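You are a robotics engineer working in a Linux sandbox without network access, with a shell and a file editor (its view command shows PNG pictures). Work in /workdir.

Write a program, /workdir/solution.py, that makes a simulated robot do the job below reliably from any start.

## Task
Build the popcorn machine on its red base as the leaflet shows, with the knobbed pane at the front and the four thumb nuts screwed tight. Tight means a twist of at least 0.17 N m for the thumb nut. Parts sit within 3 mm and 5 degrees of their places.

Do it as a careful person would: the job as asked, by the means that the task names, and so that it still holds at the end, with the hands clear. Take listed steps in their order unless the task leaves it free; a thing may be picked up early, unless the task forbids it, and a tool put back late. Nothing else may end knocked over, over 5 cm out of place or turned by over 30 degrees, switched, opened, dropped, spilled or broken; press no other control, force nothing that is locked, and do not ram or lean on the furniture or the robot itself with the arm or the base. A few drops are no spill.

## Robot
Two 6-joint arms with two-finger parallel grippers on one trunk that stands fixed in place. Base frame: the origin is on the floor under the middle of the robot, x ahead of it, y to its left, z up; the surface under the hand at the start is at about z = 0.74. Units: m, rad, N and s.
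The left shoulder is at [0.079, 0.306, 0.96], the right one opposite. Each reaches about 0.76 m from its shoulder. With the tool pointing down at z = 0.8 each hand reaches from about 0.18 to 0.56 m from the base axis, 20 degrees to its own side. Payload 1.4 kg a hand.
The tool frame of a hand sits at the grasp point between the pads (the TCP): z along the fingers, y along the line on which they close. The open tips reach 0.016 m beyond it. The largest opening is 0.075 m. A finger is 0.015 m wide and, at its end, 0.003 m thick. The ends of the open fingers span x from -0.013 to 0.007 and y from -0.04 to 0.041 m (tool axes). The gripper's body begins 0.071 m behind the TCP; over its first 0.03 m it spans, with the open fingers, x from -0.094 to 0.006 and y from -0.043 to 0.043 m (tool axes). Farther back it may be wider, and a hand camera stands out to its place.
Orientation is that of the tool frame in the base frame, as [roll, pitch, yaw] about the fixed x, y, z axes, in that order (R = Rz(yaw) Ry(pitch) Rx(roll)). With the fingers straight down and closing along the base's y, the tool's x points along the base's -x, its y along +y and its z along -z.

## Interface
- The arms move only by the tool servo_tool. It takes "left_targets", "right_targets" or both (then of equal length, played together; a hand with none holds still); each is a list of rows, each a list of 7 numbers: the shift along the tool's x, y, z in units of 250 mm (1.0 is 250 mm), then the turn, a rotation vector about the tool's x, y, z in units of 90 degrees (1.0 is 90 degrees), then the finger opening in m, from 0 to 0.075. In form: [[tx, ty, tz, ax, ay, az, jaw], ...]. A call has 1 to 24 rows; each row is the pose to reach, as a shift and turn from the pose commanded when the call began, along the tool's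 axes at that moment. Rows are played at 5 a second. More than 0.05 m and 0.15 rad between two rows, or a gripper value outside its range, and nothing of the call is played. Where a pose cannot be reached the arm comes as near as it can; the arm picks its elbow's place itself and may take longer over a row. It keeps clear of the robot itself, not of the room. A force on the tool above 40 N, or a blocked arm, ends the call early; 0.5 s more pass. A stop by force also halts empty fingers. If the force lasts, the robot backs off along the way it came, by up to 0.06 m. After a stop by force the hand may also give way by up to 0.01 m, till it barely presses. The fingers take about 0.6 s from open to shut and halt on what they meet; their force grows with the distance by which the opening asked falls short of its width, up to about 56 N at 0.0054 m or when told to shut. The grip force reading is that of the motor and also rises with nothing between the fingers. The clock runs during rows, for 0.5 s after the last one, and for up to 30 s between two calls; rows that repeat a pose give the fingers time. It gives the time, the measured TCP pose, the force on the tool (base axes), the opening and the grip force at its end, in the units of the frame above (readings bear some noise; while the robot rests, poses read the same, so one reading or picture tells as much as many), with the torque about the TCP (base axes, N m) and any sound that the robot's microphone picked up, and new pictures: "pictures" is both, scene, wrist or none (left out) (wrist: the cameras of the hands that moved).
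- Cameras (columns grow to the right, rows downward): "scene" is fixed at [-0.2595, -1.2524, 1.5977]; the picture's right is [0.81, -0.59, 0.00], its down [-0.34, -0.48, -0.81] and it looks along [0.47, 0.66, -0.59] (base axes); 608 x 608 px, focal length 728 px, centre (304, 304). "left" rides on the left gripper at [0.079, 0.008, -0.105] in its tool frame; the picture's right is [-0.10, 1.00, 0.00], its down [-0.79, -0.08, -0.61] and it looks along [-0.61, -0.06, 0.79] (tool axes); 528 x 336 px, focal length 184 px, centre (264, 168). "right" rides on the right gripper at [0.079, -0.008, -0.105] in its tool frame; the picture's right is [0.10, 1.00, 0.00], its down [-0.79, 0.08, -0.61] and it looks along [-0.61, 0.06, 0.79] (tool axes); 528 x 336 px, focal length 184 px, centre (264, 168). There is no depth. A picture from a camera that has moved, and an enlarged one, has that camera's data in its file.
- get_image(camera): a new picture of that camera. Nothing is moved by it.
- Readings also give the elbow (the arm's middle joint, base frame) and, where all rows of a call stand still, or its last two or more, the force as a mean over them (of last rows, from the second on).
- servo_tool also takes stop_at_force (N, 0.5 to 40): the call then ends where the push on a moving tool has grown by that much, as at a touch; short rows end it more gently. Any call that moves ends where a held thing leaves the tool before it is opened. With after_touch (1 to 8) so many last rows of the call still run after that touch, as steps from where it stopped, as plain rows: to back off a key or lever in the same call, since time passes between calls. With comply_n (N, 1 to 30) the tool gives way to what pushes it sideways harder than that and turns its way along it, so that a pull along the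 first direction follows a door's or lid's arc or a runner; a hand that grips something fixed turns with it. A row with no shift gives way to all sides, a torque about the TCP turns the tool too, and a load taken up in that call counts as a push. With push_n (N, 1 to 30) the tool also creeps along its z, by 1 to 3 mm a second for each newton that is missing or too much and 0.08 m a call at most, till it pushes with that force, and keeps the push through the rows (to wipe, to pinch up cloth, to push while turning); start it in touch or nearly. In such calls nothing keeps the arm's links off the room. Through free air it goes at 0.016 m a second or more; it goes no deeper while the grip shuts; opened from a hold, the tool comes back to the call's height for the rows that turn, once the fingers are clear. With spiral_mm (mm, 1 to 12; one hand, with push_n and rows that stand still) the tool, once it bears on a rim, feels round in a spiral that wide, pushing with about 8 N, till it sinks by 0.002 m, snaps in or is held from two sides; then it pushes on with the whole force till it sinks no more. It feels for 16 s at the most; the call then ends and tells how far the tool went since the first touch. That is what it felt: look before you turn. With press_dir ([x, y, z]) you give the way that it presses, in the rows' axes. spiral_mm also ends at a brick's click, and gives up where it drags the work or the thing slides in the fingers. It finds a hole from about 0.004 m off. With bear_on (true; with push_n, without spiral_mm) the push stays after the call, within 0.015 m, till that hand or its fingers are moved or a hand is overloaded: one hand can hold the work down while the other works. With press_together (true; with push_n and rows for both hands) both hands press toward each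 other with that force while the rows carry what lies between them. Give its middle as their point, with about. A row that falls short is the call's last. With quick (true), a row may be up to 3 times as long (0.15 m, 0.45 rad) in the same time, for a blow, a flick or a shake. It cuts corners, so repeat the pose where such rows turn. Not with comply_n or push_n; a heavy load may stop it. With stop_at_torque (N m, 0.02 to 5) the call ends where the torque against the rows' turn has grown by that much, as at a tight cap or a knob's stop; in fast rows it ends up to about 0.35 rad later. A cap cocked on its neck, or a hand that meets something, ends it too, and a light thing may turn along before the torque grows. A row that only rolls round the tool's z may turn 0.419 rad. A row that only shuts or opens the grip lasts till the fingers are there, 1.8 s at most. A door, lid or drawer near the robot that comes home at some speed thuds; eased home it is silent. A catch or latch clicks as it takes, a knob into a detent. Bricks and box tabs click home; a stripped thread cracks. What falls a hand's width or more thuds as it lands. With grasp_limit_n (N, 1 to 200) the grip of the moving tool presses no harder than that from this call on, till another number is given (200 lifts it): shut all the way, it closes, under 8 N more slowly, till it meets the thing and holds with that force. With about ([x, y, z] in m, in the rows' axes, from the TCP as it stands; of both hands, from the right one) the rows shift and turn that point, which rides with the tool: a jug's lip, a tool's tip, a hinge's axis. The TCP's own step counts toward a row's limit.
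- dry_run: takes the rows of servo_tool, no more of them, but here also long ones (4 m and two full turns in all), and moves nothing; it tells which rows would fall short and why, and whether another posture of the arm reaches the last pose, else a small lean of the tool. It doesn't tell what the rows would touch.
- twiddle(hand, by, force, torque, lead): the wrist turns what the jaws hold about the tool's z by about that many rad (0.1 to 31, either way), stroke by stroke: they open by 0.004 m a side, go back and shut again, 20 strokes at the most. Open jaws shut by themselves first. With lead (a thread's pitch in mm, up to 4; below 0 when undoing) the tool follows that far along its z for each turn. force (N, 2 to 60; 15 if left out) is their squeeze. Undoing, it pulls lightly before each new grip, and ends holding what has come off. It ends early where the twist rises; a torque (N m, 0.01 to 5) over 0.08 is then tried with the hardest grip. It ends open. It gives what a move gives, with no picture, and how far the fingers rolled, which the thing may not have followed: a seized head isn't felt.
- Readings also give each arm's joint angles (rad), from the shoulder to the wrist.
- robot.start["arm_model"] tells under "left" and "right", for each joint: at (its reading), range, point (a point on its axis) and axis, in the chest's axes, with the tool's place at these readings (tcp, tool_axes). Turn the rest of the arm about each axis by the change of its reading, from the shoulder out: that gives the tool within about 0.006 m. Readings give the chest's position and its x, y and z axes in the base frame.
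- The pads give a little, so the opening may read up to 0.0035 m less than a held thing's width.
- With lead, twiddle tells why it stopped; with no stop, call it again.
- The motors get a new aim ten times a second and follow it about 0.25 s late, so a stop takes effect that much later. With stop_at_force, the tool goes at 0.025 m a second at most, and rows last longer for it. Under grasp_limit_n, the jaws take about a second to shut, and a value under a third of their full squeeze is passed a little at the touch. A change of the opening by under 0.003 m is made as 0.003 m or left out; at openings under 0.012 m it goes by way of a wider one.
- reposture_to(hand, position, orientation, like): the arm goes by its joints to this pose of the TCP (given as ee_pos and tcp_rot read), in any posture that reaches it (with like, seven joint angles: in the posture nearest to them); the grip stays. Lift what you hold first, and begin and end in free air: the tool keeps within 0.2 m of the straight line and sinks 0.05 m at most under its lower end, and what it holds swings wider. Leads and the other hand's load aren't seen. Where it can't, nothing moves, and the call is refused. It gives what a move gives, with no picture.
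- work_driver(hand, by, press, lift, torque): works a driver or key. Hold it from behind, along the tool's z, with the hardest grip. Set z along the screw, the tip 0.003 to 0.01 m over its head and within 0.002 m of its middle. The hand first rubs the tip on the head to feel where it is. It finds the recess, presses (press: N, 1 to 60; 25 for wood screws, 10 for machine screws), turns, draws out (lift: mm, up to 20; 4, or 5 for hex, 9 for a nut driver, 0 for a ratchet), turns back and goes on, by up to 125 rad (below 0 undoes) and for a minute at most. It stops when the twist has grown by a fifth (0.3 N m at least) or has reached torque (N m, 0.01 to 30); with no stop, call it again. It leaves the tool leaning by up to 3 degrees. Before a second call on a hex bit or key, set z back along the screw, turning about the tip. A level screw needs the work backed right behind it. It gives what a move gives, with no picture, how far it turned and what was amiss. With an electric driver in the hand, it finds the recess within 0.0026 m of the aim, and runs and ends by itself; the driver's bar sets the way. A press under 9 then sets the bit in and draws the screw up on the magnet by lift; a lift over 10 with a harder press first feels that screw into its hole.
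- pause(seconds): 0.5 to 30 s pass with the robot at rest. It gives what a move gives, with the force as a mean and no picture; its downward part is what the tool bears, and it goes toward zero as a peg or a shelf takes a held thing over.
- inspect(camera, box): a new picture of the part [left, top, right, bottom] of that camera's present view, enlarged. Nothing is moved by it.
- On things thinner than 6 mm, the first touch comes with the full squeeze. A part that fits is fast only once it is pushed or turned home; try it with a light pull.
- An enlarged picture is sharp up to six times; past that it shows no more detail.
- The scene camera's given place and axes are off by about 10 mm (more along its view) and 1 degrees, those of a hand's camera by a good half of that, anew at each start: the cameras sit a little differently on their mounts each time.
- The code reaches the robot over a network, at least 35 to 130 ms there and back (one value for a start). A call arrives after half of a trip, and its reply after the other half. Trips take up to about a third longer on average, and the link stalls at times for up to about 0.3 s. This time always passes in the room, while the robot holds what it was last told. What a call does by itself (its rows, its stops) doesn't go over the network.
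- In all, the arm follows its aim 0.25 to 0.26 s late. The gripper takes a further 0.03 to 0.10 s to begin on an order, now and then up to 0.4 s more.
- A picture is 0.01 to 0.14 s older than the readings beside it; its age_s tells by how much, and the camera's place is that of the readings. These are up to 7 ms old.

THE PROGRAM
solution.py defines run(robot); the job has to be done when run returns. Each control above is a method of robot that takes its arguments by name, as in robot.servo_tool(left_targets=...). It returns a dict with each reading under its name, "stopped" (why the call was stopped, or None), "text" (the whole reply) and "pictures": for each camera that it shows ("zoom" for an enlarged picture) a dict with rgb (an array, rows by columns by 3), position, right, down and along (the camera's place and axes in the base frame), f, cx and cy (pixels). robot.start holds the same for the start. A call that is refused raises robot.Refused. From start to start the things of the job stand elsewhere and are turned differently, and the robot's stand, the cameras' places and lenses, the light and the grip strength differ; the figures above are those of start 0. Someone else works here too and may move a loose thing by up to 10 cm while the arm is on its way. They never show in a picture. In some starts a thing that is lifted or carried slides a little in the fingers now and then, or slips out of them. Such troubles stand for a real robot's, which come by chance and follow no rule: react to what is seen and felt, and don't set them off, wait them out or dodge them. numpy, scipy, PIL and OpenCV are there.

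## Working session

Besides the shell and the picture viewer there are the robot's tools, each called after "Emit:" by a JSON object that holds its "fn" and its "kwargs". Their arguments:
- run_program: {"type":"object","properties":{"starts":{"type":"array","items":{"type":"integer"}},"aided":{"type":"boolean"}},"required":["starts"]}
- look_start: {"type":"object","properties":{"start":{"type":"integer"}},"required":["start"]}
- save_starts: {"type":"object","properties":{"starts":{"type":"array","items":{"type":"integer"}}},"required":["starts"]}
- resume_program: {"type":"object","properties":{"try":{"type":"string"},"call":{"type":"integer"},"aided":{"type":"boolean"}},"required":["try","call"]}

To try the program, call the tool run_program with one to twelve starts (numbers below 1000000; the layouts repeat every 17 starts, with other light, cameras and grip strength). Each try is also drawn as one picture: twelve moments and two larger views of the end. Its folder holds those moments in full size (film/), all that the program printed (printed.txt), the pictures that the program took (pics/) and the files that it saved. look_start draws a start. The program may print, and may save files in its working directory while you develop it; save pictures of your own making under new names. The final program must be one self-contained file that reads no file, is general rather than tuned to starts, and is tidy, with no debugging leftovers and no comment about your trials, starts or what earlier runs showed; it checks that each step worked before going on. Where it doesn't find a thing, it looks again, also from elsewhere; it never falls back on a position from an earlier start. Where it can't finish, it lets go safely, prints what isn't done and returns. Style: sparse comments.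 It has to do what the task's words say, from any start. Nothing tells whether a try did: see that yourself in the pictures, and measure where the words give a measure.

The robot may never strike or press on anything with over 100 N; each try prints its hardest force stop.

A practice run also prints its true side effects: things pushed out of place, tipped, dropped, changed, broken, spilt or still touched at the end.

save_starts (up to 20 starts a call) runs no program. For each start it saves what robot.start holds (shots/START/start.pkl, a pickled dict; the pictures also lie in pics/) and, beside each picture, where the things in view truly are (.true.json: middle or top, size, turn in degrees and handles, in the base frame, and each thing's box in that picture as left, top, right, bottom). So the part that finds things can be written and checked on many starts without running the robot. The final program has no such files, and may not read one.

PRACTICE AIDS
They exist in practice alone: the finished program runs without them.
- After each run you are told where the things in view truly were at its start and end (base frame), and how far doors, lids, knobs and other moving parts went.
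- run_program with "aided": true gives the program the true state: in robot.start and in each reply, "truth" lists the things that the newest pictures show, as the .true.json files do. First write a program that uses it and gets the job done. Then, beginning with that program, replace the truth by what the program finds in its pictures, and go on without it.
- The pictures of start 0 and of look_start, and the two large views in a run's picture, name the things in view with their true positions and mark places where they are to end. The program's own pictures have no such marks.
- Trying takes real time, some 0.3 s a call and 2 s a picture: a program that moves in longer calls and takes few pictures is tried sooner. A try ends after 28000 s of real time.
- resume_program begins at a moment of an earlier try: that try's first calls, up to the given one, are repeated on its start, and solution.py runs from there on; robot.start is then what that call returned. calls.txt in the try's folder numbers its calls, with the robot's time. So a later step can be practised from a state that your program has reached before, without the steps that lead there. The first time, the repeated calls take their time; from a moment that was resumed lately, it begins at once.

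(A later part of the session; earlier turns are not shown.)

Emit:
{"fn": "save_starts", "kwargs": {"starts": [126,131,132,135]}}

```text
shots/126: start.pkl, pics/000_scene.true.json, pics/000_right.true.json, pics/000_left.true.json
shots/131: start.pkl, pics/000_scene.true.json, pics/000_right.true.json, pics/000_left.true.json
shots/132: start.pkl, pics/000_scene.true.json, pics/000_right.true.json, pics/000_left.true.json
shots/135: start.pkl, pics/000_scene.true.json, pics/000_right.true.json, pics/000_left.true.json
```

View /workdir/runs/046_start131/film.png

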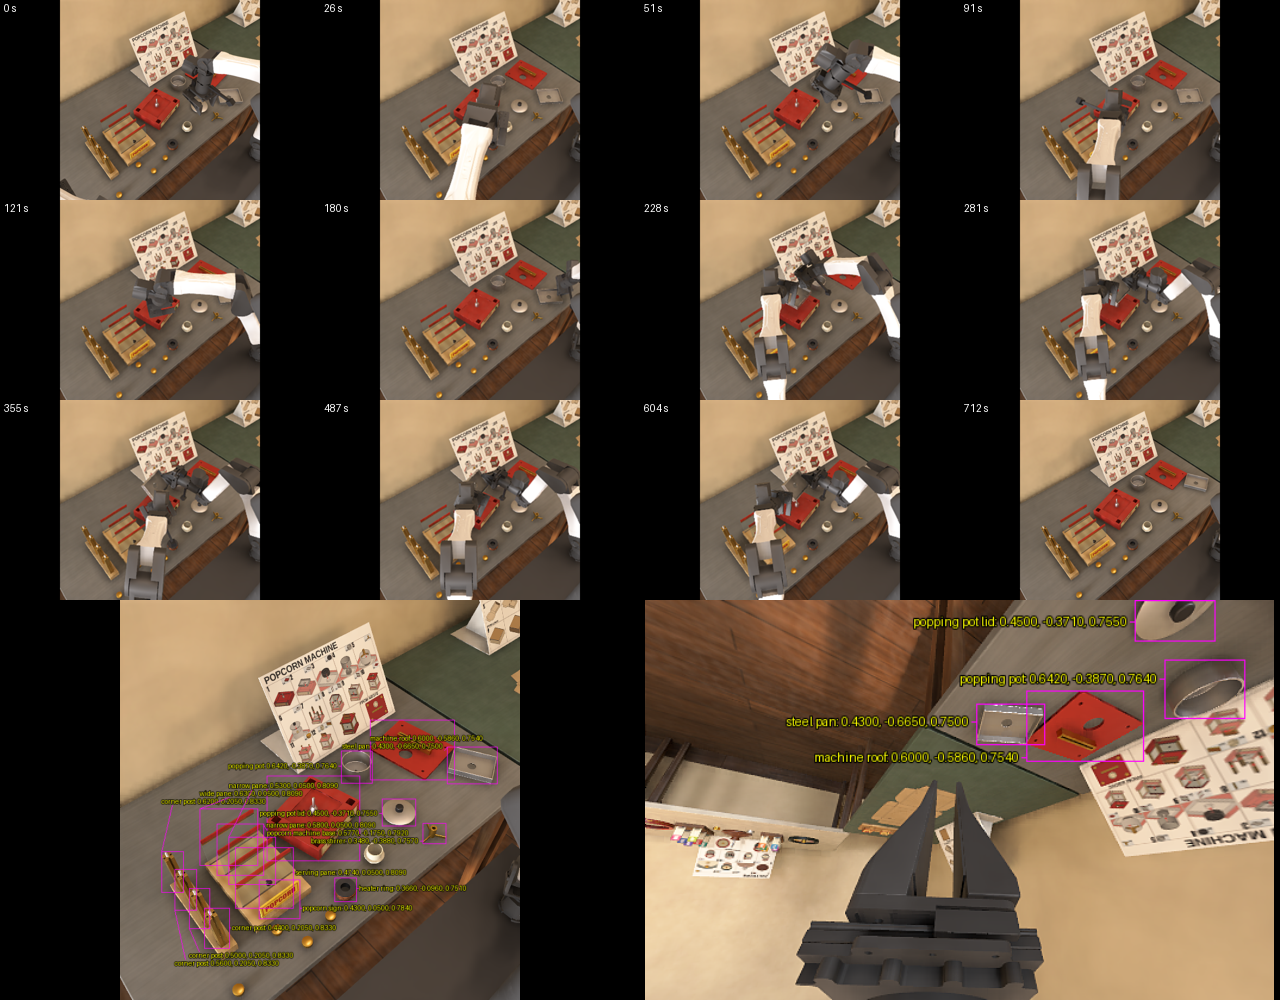

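View /workdir/runs/046_start126/film.png

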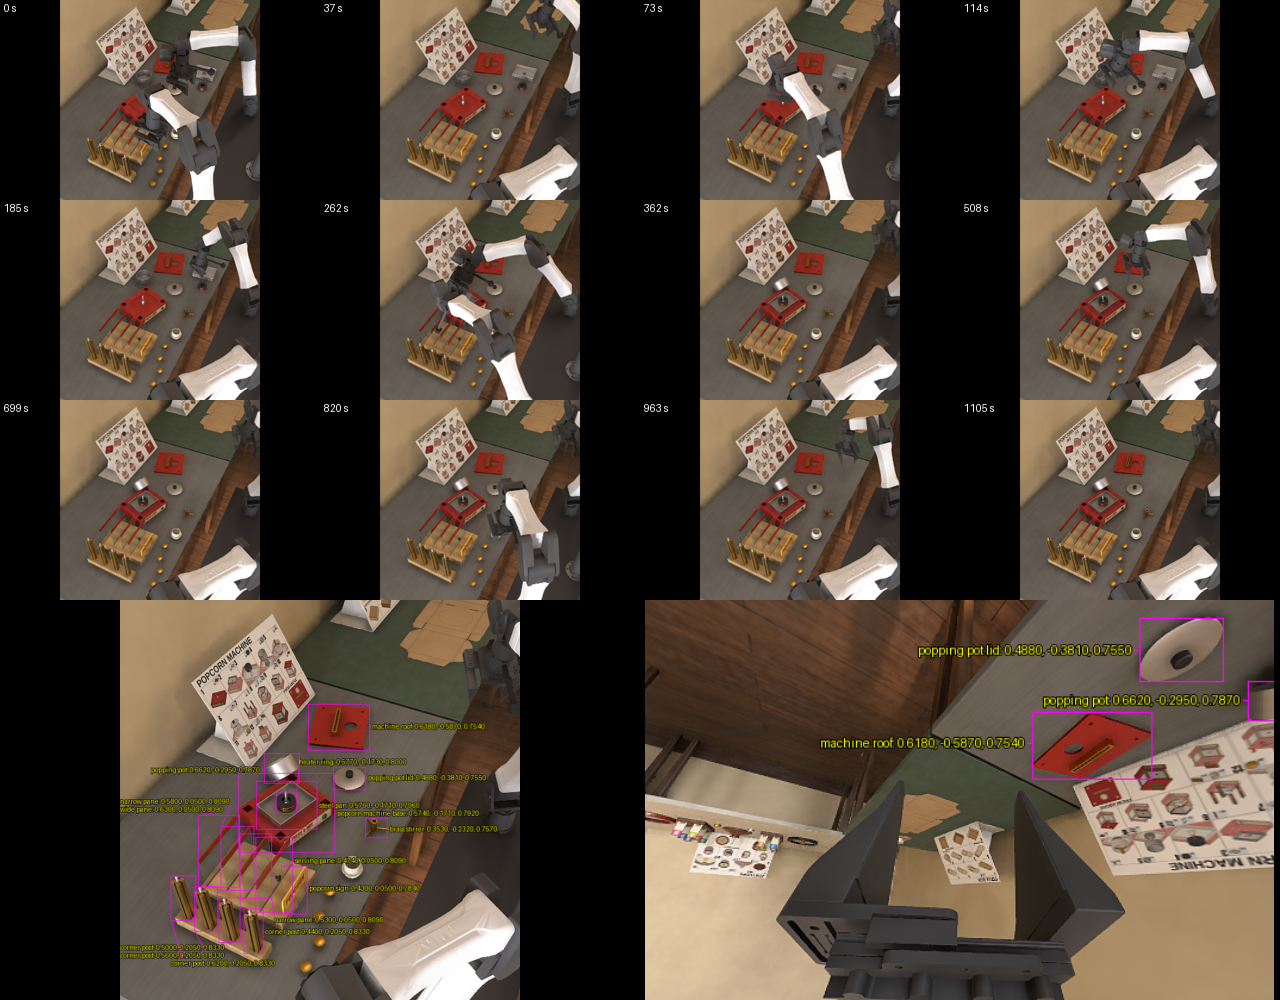

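```bash
cd /workdir && ls && wc -l src/* && cat src/80_job*
```

```text
__pycache__
build.sh
dev
final.py
pics
runs
shots
solution.py
src
src_bak12
src_bak13
src_bak14
src_bak15
src_bak16
src_bak17
src_bak18
src_bak19
src_bak20
start0
tmp
   187 src/10_geometry.py
   267 src/20_shapes.py
   186 src/30_vision.py
   185 src/40_arm.py
   141 src/50_world.py
    52 src/60_survey.py
   119 src/62_search.py
   102 src/64_kinds.py
   187 src/70_scene.py
   230 src/74_handling.py
   306 src/76_moving.py
   224 src/78_assembly.py
   114 src/79_screwing.py
   237 src/80_job.py
  2537 total


# ---------------------------------------------------------------- the job

ATTEMPTS = 12
SETBACKS = (Trouble, ValueError, IndexError)


def clear_enough(thing, score):
    """Whether a score from the search means that the thing is there; small parts score low."""
    return score > {'nut': 0.15, 'stirrer': 0.18, 'heater': 0.2}.get(thing.name, 0.25)


class Job(Screwing):
    """Goes through the leaflet, checking each step and recovering from setbacks."""

    def seat(self, goal, depth):
        """Fit the held part at its goal, which lies this far below where it first meets its seat."""
        thing, rim = self.right.held, up(depth) @ goal
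        self.approach(rim, depth)
        for attempt in range(4):
            if thing.name == 'post':
                started = self.tuck(rim, attempt)
            elif thing.kind.passable:
                started = self.slot(rim, attempt)
            else:
                aside = 0.0025 * (attempt > 0) * turn(2, 2.1 * attempt + 5 * self.doubt) @ X
                over = up(-0.004) @ self.hover(pose(aside + 0.004 * Z) @ rim)
                started = not self.mates or self.settle(over, 0.003)
            if started and self.sink(pose(self.lean(goal[:3, 3]) * (thing.name != 'roof')) @ goal, 1 if thing.kind.level > 0.06 else 4):
                return
            self.bear(between(self.where(), up(0.008) @ rim, 4 + int(depth / 0.01)))
        raise Trouble('the %s did not go in' % thing.name)

    def misfit(self, thing, goal):
        """How far a part on the base is from its goal; under 1 will do."""
        middle = thing.shape.hull[:, 2].max() / 2 * Z
        shift = (apply(thing.local, middle) - apply(goal, middle) - self.lean(apply(goal, middle))) @ goal[:3, :3]
        askew = wrap(yaw_of(inv(goal) @ thing.local), thing.shape.period) if thing.shape.period and thing.name != 'stirrer' else 0
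        play = (7, 4.5) if thing.kind.passable else {'lid': 2.7, 'nut': 7}.get(thing.name, 4.5)
        return max(norm(shift[:2] / play) / MM, shift[2] / (0.003 if self.mates or thing.name == 'post' else 0.002), -shift[2] / 0.005,
                   norm(thing.local[:2, 2]) / (0.02 if thing.name == 'pan' else 0.09), abs(askew) / (0.2 if thing.name == 'post' else 0.07))

    def sits(self, thing, goal):
        """Whether a part has come to rest at its goal; before saying no, both cameras look again from new places."""
        for again in (False, True):
            for arm in (self.right, self.left) * again:
                self.rest(self.left)
                self.view(arm, thing, thing.points()[::6], 0.2)
            try:
                self.sight(thing)
            except Lost:
                if again:
                    raise
                continue
            log('PLACED', thing.name, diff(thing.local, goal) * 1000, round(self.misfit(thing, goal), 2))
            if self.misfit(thing, goal) < 1:
                return True
        return False

    def install(self, thing, goal, depth):
        if thing.name == 'nut':
            if thing.carrier is not self.base or not thing.turns or norm(diff(thing.local, goal)[:2]) > 0.008:
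                self.fetch(thing, turned(up(0.005) @ goal, 0), depth, self.stroke_costs(goal))
                self.start_nut(goal, depth)
            self.tighten(thing, goal)
        elif thing.carrier is not self.base or self.misfit(thing, goal) > 1:
            goal = self.fetch(thing, turned(goal, thing.shape.period), depth)
            self.seat(goal, depth)
            self.let_go(self.right, self.base)
        if thing.turns < RUN_DOWN and not self.sits(thing, goal):
            raise Trouble('the %s does not sit right' % thing.name)
        thing.fitted, thing.goal = True, goal
        thing.local = pose((thing.local - goal)[:3, 3] * (1, 1, 0) * (thing.name in ('roof', 'nut'))) @ goal
        self.rest(self.left)

    def back_off(self):
        for arm in sorted((self.left, self.right), key=lambda arm: bool(arm.held)):
            arm.sag = 0 * arm.sag
            for _ in range(6 if arm.held else 2):
                if self.clearance(arm, arm.q, arm.gap, load=arm.held and (arm.held, arm.held.local))[0] > (0.018 if arm.held else 0.012):
                    break
                arm.line(up(0.03) @ arm.pose() if arm.held else arm.pose() @ up(-0.03))

    def nearest_first(self, place):
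        return sorted((self.left, self.right), key=lambda arm: norm(place - shoulder(arm.side)))

    def confirm(self, thing, T):
        """Take a close look at a loose thing that may be at T, and see how it lies; False if it is not there."""
        before = thing.carrier, thing.local
        thing.put(T)
        for arm in self.nearest_first(T[:3, 3]):
            try:
                self.view(arm, thing, thing.points()[::6], 0.16)
            except Trouble:
                continue
            picture = arm.close_up(thing.points(0.025))
            shot('posture_%d' % Spy.n, picture)
            score, seen_at = Survey(self, [picture]).locate(thing)
            shown = clear_enough(thing, score) and thing.distance(apply(seen_at, thing.shape.hull)).min() < 0.005
            thing.put(seen_at if shown else T)
            if self.leans(thing):
                shown = self.look(arm, thing) or shown
            if shown:
                return True
            self.rest(arm)
            break
        thing.carrier, thing.local = before
        return False

    def search(self, thing):
        """Look for a thing where it was, then round about there, then all over the table."""
        place, pictures, wrong = thing.pose()[:3, 3], [], []
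        if thing.carrier is None:
            place = np.r_[place[:2], self.table]
        arms = self.nearest_first(place)
        for arm in arms:
            self.rest(arm)
            arm.jaw = arm.jaw if arm.held else OPEN
        for arm in arms:
            try:
                self.view(arm, thing, around(place + 0.05 * Z, 0.03), 0.28)
            except Trouble:
                continue
            pictures.append(arm.close_up(around(place, 0.13)))
            shot('lost_%d' % Spy.n, pictures[-1])
            shown = self.look(arm, thing, 2 * NUDGED)
            self.rest(arm)
            if shown and thing.name in TUMBLERS and thing.carrier is None:
                self.confirm(thing, thing.pose())
            if shown:
                return
        for shift in (None, 0, 0.15):
            for arm in arms * (shift is not None):
                pictures += self.sweep(arm, shift)
                self.rest(arm)
            for _ in range(2):
                score, T = Survey(self, pictures).locate(thing, wrong)
                if clear_enough(thing, score) and T[2, 2] > 0.9 and thing.name not in TUMBLERS:
                    return thing.put(T)
                if score < 0.07 or thing.kind.passable:
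                    break
                if self.confirm(thing, T):
                    return
                wrong.append(Thing('wrong place', thing.shape, T))
        raise Trouble('the %s was not found again' % thing.name)

    def refind(self, thing):
        if isinstance(thing.carrier, Arm):
            self.travel(thing.carrier, thing.carrier.joints(up(0.02) @ thing.carrier.pose())[0])
            return
        if thing.dropped:
            below = thing.standing(thing.pose(), self.table)
            thing.local, thing.dropped = thing.home if norm((below - thing.home)[:2, 3]) < 0.02 else below, False
        self.search(thing)
        for other in (*self.touching(thing), thing):
            if self.touching(other):
                self.confirm(other, other.pose())
                log('heap', other.name, other.pose()[:3, 3] * 1000, other.pose()[2, 2])

    def persist(self, action, *arguments):
        """Carry a step through, getting clear and looking again whenever it fails."""
        lost = None
        for attempt in range(ATTEMPTS):
            self.doubt = min(0.2 * attempt, 0.8)
            try:
                if attempt:
                    self.back_off()
                if lost:
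                    self.refind(lost)
                    lost = None
                return action(*arguments)
            except (*SETBACKS, self.right.robot.Refused) as trouble:
                log('TROUBLE', trouble, where_from(self))
                print('Setback:', trouble)
                lost, last = getattr(trouble, 'thing', lost), trouble
        raise Trouble(last)

    def steps(self):
        """The leaflet's steps: part, its place on the base (mm), its turn, and how deep it goes in (mm)."""
        for name, z, depth in (('pan', -4, 58.5), ('heater', -0.8, 55), ('pot', 20.5, 34), ('stirrer', 24.6, 30), ('lid', 64.5, 4)):
            if min(self.take_costs(arm, self.named(name)[0]).min() for arm in (self.left, self.right)) == np.inf:
                self.persist(self.bring_base)
            yield name, (0, 0, z), 0, depth
        self.persist(self.bring_base)
        self.persist(self.keep_in_reach, self.named('roof')[0], up(0.13), 0.017)
        sockets = sorted(SOCKETS, key=lambda at: -norm(apply(self.base.pose(), np.r_[at, 0] * MM) - shoulder(-1)))
        yield from (('post', (*at, -27), 0, 27) for at in sockets)
        yield from (('narrow pane', (way * sockets[0][0], 0, 0), PI / 2, 130) for way in (1, -1))
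        yield from (('wide pane', (0, 65, 0), 0, 130), ('knobbed pane', (0, -65, 0), 0, 130), ('roof', (0, 0, 130), 0, 17))
        yield from (('nut', (*at, 138), 0, 9) for at in sockets)
        yield from (('cup', (0, 36, 119.7), 0, 18.3), ('sign', (0, -10, 143), 0, 15))

    def step(self, name, at, yaw, depth):
        thing = min((thing for thing in self.named(name) if not thing.fitted),
                    key=lambda thing: (name == 'nut' and min(self.take_costs(self.right, thing).min(), self.take_costs(self.left, thing).min() + 1),
                                       thing.pose()[0, 3]))
        goal = upright(np.array(at) * MM, yaw)
        self.mates = [mate for mate in self.things if mate.fitted and mate.name in WOBBLE
                      and mate.distance(apply(self.base.pose() @ goal, thing.shape.hull)).min() < 0.011]
        if name == 'nut':
            self.mates = [*self.named('roof'), Thing('stud', stud_shape(), goal, self.base)]
        self.persist(self.install, thing, goal, depth * MM)

    def put_back(self, arm):
        """Set a held thing down where it was taken, or failing that on whatever is below it."""
        if arm.held and self.doubt < 0.3:
            self.rest(self.other(arm))
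            self.set_down(arm, arm.held.home)
        elif arm.held:
            arm.line(up(self.table - arm.held.points()[:, 2].min()) @ arm.pose(), 0.005, stop_at_force=8)
            self.let_go(arm)

    def withdraw(self):
        """Put down whatever is still held and take both hands away."""
        for action in (self.put_back, self.rest):
            for arm in (self.left, self.right):
                try:
                    self.persist(action, arm)
                except Trouble as trouble:
                    print('While withdrawing:', trouble)


def run(robot):
    job = Job(robot)
    try:
        job.learn()
        for step in job.steps():
            job.step(*step)
    except (*SETBACKS, robot.Refused) as trouble:
        print('Stopped:', trouble)
    job.withdraw()
    left = [thing.name for thing in job.things if thing.kind and not thing.fitted and thing.name != 'base']
    if left or not job.named('nut'):
        print('Not done:', ', '.join(left) or 'everything')
    else:
        print('The popcorn machine is built.')
```

```bash
cd /workdir && cat src/74_handling*
```

```text
# ---------------------------------------------------------------- looking, picking up and putting down

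STEADY = spread_of(3, 4)
NUDGED = spread_of((6, 6, 2), (6, 6, 80))
PERCHED = spread_of((6, 6, 5), (90, 90, 80))
GRIPPED = spread_of((4, 0.8, 4), (12, 80, 12))
LIFT, BACK = 0.04, 0.055


def up(height):
    return pose(np.asarray(height)[..., None] * Z)


def spun(angle):
    return upright((0, 0, 0), angle)


def turned(T, period):
    """All poses that are as good as T for a shape with this symmetry."""
    return T @ spun(np.arange(0, 2 * PI - 1e-6, period or PI / 12))


def around(point, size):
    return point + grid(*[(-size, size)] * 3).T


def in_hand(thing):
    """Where a held thing is expected, centred and square between the pads, and how far it may be from there."""
    hand, pinch = thing.carrier.pose(), thing.local @ thing.grip
    T = hand @ pose(-pinch[1, 3] * Y) @ about(pinch[:3, 3], np.cross(pinch[:3, 1], Y)) @ thing.local
    carry = lever(T[:3, 3] - hand[:3, 3]) @ np.kron(np.eye(2), hand[:3, :3])
    return T, carry @ GRIPPED @ carry.T + spread_of(0, (0, 0, 150 * (thing.name == 'stirrer')))


def slips(thing):
    """Poses to which a held thing may have slid or swung between the pads."""
    hand = thing.carrier.pose()
    return [up(-drop) @ about(hand[:3, 3], swing * hand[:3, 1]) @ in_hand(thing)[0]
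            for swing in (0, 0.2, -0.2, 0.45, -0.45) for drop in (0.008, 0.016, 0.024, 0.034) if drop < thing.shape.hull[:, 2].max() / 2]


def edge_on(thing, eyes):
    """How much too flat an angle these eyes have on a plate, to make it out."""
    ways = unit(apply(inv(thing.pose()), eyes) - thing.shape.hull.mean(0))
    return (0.55 - abs(ways[..., 1])).clip(0) * bool(thing.kind and thing.kind.passable)


def cheapest(costs, count):
    return np.unravel_index(np.argsort(costs, None)[:min(count, np.isfinite(costs).sum())], costs.shape)


def taking(T, grips):
    at = T @ grips
    return np.stack([at @ up(-BACK), at @ up(-BACK / 2), at, up(LIFT) @ at], -3)


def giving(T, grips, depth):
    at = T @ grips
    return np.stack([up(depth + 0.02) @ at, up(depth / 2) @ at, at, at @ up(-0.035)], -3)


class Handling(Scene):
    """Looks at single parts, picks them up and lets them go."""

    def match(self, views, prior, spread, others=(), least=0.38, plain=1.0):
        """The best fit near the prior, or else near other poses; None if it scores too low, or under plain in the wrong colours."""
        best, bar = None, -1
        starts = [prior, prior, *nudge(prior, self.random.multivariate_normal(np.zeros(6), spread, 3)), *others]
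        for k, T in enumerate(starts):
            found = fit(views, T, spread, 50) if k else fit(views, T, spread / 4, 20)
            worth = merit(found, prior if k < 5 else T, spread) - 0.04 * (k > 0) - 0.04 * (k >= 5)
            if worth > bar and found[1] > least and (found[1] > plain or colour_match(views[0], found[0]) > 0.1):
                best, bar = found, worth
            if k and best and best[1] > 0.62:
                break
        seen(views, (best or found)[0], prior, best[1] if best else 0)
        return best

    def blind(self, arm, thing):
        return edge_on(thing, (arm.pose() @ arm.mount)[:3, 3]) > 0.33

    def touching(self, thing, T=None):
        """The things on or against which a low, loose part may have fallen."""
        if thing.carrier or thing.name not in (*SQUAT, 'nut', 'cup'):
            return []
        points = apply(thing.pose() if T is None else T, thing.shape.hull)
        return [other for other in self.things if other is not thing and other.distance(points).min() < 0.008]

    def leans(self, thing):
        return self.doubt > 0 and not thing.lies() and bool(self.touching(thing))

    def perches(self, thing):
        """Poses, near its present one, in which a part rests level or aslant on the things that it touches."""
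        T, hull = thing.pose(), thing.shape.hull
        heading, tilt = np.c_[[0, 0], grid(degrees(0, 315, 45), (0.2, 0.35))]
        poses = about(apply(T, thing.kind.level * Z), turn(2, heading) @ X * tilt[:, None]) @ upright(T[:3, 3], yaw_of(T))
        poses = up(self.table - apply(poses, hull)[..., 2].min(1))[:, None] @ up(np.arange(0, 0.05, 0.002)) @ poses[:, None]
        free = np.min([other.distance(apply(poses, hull)).min(-1) for other in self.touching(thing)], 0) > -0.002
        return poses[np.arange(len(poses)), free.argmax(1)]

    def look(self, arm, thing, spread=NUDGED):
        """Move the thing's estimate to where the arm's camera shows it; False if it does not."""
        if self.blind(arm, thing):
            return False
        pictures, prior, others = [arm.close_up(thing.points(0.015))], thing.pose(), ()
        least = 0.3 if thing.carrier is None and (thing.kind.passable or thing.lies()) else 0.38
        if isinstance(thing.carrier, Arm):
            prior, spread = in_hand(thing)
            spread, others = spread + (arm is not thing.carrier) * 2 * STEADY, slips(thing)
        elif self.leans(thing):
            spread, others, least = spread + PERCHED, self.perches(thing), 0.34
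        found = self.match(self.views(thing.shape, pictures, thing), prior, spread, others, least)
        if found and self.leans(thing) and apply(found[0], thing.shape.hull)[:, 2].min() < self.table - 0.007:
            return False
        if found:
            thing.put(found[0], thing.carrier)
        return bool(found)

    def view(self, arm, thing, points, distance=0.24, across=0 * Z, ahead=()):
        """Take the camera to where it looks down on points of a thing, across a given line and out of the other arm's way."""
        draw, target, screens = self.random.uniform, points.mean(0), self.screens(arm, thing)
        pitch, far = draw(-0.4, 1.0, 3000), draw(0.95, 2.0, 3000) ** 2
        T = viewpoints(arm, target, far * distance, bearing(arm, target) + draw(-1.2, 1.2, 3000), pitch, draw(-0.8, 0.8, 3000))
        q, eyes = arm.joints(T)[0], (T @ arm.mount)[:, :3, 3]
        costs = 0.5 * (self.effort(arm, T[:, None]) + pitch) + 0.2 * norm(q - arm.q, axis=1) + 1.5 * far
        costs += 2 * (unit(eyes - target) @ across) ** 2 + 6 * edge_on(thing, eyes + thing.points().mean(0) - target)
        (ranked,), best = cheapest(costs, 3000), []
        while len(ranked) and len(best) < 60:
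            some, ranked = ranked[:100], ranked[100:]
            balls = arm.balls(q[some], arm.jaw)
            room = np.min([self.apart(arm, *balls, theirs) for theirs in (self.other(arm).q, *ahead)], 0)
            best += list(some[(self.clearance(arm, q[some], arm.jaw) > 0.035) & (room > 0.055)])
        if not best:
            raise Trouble('no view for the %s arm' % arm.name)
        hidden = np.array([1 - unhidden(points, eye, screens).mean() for eye in eyes[best]])
        k = np.argmin(costs[best] + 3 * hidden + draw(0, self.doubt, len(best)))
        log('view', arm.name, *(round(float(v[k]), 2) for v in (far[best] * distance, pitch[best], hidden, edge_on(thing, eyes[best]))))
        self.travel(arm, q[best[k]])

    def effort(self, arm, tools):
        """How awkward each run of tool poses is; infinite if out of reach."""
        q, room = arm.joints(tools)
        room = room.min(-1)
        return np.where(room > 0.03, 0.05 / room.clip(0.01) + 0.08 * (q[..., 4:] ** 2).sum(-1).mean(-1), np.inf)

    def crowding(self, arm, tools, jaw, skip=(), extra=()):
        """A cost for each run of tool poses that passes close to things; infinite if the hand would touch."""
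        q, least = arm.joints(tools)[0], np.zeros(0)
        if len(q):
            least = self.clearance(arm, q.reshape(-1, 6), jaw, skip, partner=False, extra=extra).reshape(q.shape[:-1]).min(-1)
        return np.where(least > 0.0002, 0.002 / (least.clip(0) + 0.003), np.inf)

    def grasp(self, arm, thing, grip):
        """Close the hand on a thing, with the tool at this pose in the thing's frame."""
        kind = thing.kind
        arm.jaw = kind.opening
        near = inv(grip) @ up(0.018) @ grip if thing is self.base else up(-0.018)
        stages = (up(-BACK), NUDGED), (near, STEADY + NUDGED / 16)
        if kind.passable:
            self.view(arm, thing, thing.points()[::6], 0.2)
            if not self.look(arm, thing, NUDGED + spread_of(0, 15)):
                raise Lost(thing)
        self.travel(arm, arm.joints(thing.pose() @ grip @ up(-BACK))[0])
        for standoff, spread in stages:
            arm.reach(thing.pose() @ grip @ standoff, 0.004)
            if kind.passable:
                continue
            before = thing.pose()
            if not self.look(arm, thing, spread):
                arm.line(before @ grip @ up(-BACK))
                raise Lost(thing)
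            if norm(diff(thing.pose() @ grip, before @ grip)[:3]) > 0.003:
                arm.reach(thing.pose() @ grip @ standoff, 0.004)
        arm.reach(thing.pose() @ grip, 0.0025, 0.006)
        arm.grip(0, 6, grasp_limit_n=kind.squeeze)
        log('gap', thing.name, round(arm.gap * 1000, 1))
        if not kind.least < arm.gap < kind.width + 0.004:
            arm.grip(kind.opening)
            arm.line(arm.pose() @ up(-BACK))
            raise Lost(thing)
        thing.put(thing.pose(), arm)
        thing.grip, arm.held = grip, thing
        thing.put(in_hand(thing)[0], arm)

    def check_hold(self, arm):
        """See how the thing lies in the hand; True if it has shifted there."""
        thing, before = arm.held, arm.held.pose()
        self.look(arm, thing)
        return norm(diff(thing.pose(), before)[:3]) > 0.005

    def pick(self, arm, thing, grip, lift=LIFT):
        """Grasp a thing and lift it; where it sticks fast, it is let go again."""
        self.rest(self.other(arm))
        if arm.held is thing:
            return
        carrier = thing.carrier
        self.grasp(arm, thing, grip)
        thing.home = thing.pose()
        for _ in range(3):
            try:
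                arm.reach(up(lift) @ thing.home @ inv(thing.local), 0.005)
            except Trouble:
                if not arm.held or (thing.pose() - thing.home)[2, 3] > 0.025:
                    raise
                arm.line(thing.home @ inv(thing.local), 0.004)
                self.let_go(arm, carrier)
                raise Lost(thing)
            if not self.check_hold(arm):
                break

    def let_go(self, arm, carrier=None, slack=0.01, back=0.035):
        thing = arm.held
        if thing.carrier is arm:
            thing.put(thing.pose(), carrier)
        arm.held, arm.sag = None, 0 * arm.sag
        arm.send([arm.q] * 4, arm.gap + slack)
        arm.line(arm.pose() @ up(-back))

    def set_down(self, arm, T):
        thing = arm.held
        self.travel(arm, arm.joints(up(LIFT) @ T @ inv(thing.local))[0])
        self.check_hold(arm)
        arm.reach(up(0.01) @ T @ inv(thing.local), 0.003)
        arm.line(up(-0.002) @ T @ inv(thing.local), 0.004, force=-1.5 * Z, at=thing.local[:3, 3])
        self.let_go(arm, slack=0.02, back=BACK)
        thing.put(pose((thing.pose() - T)[:3, 3] * (1, 1, 0)) @ T)
```

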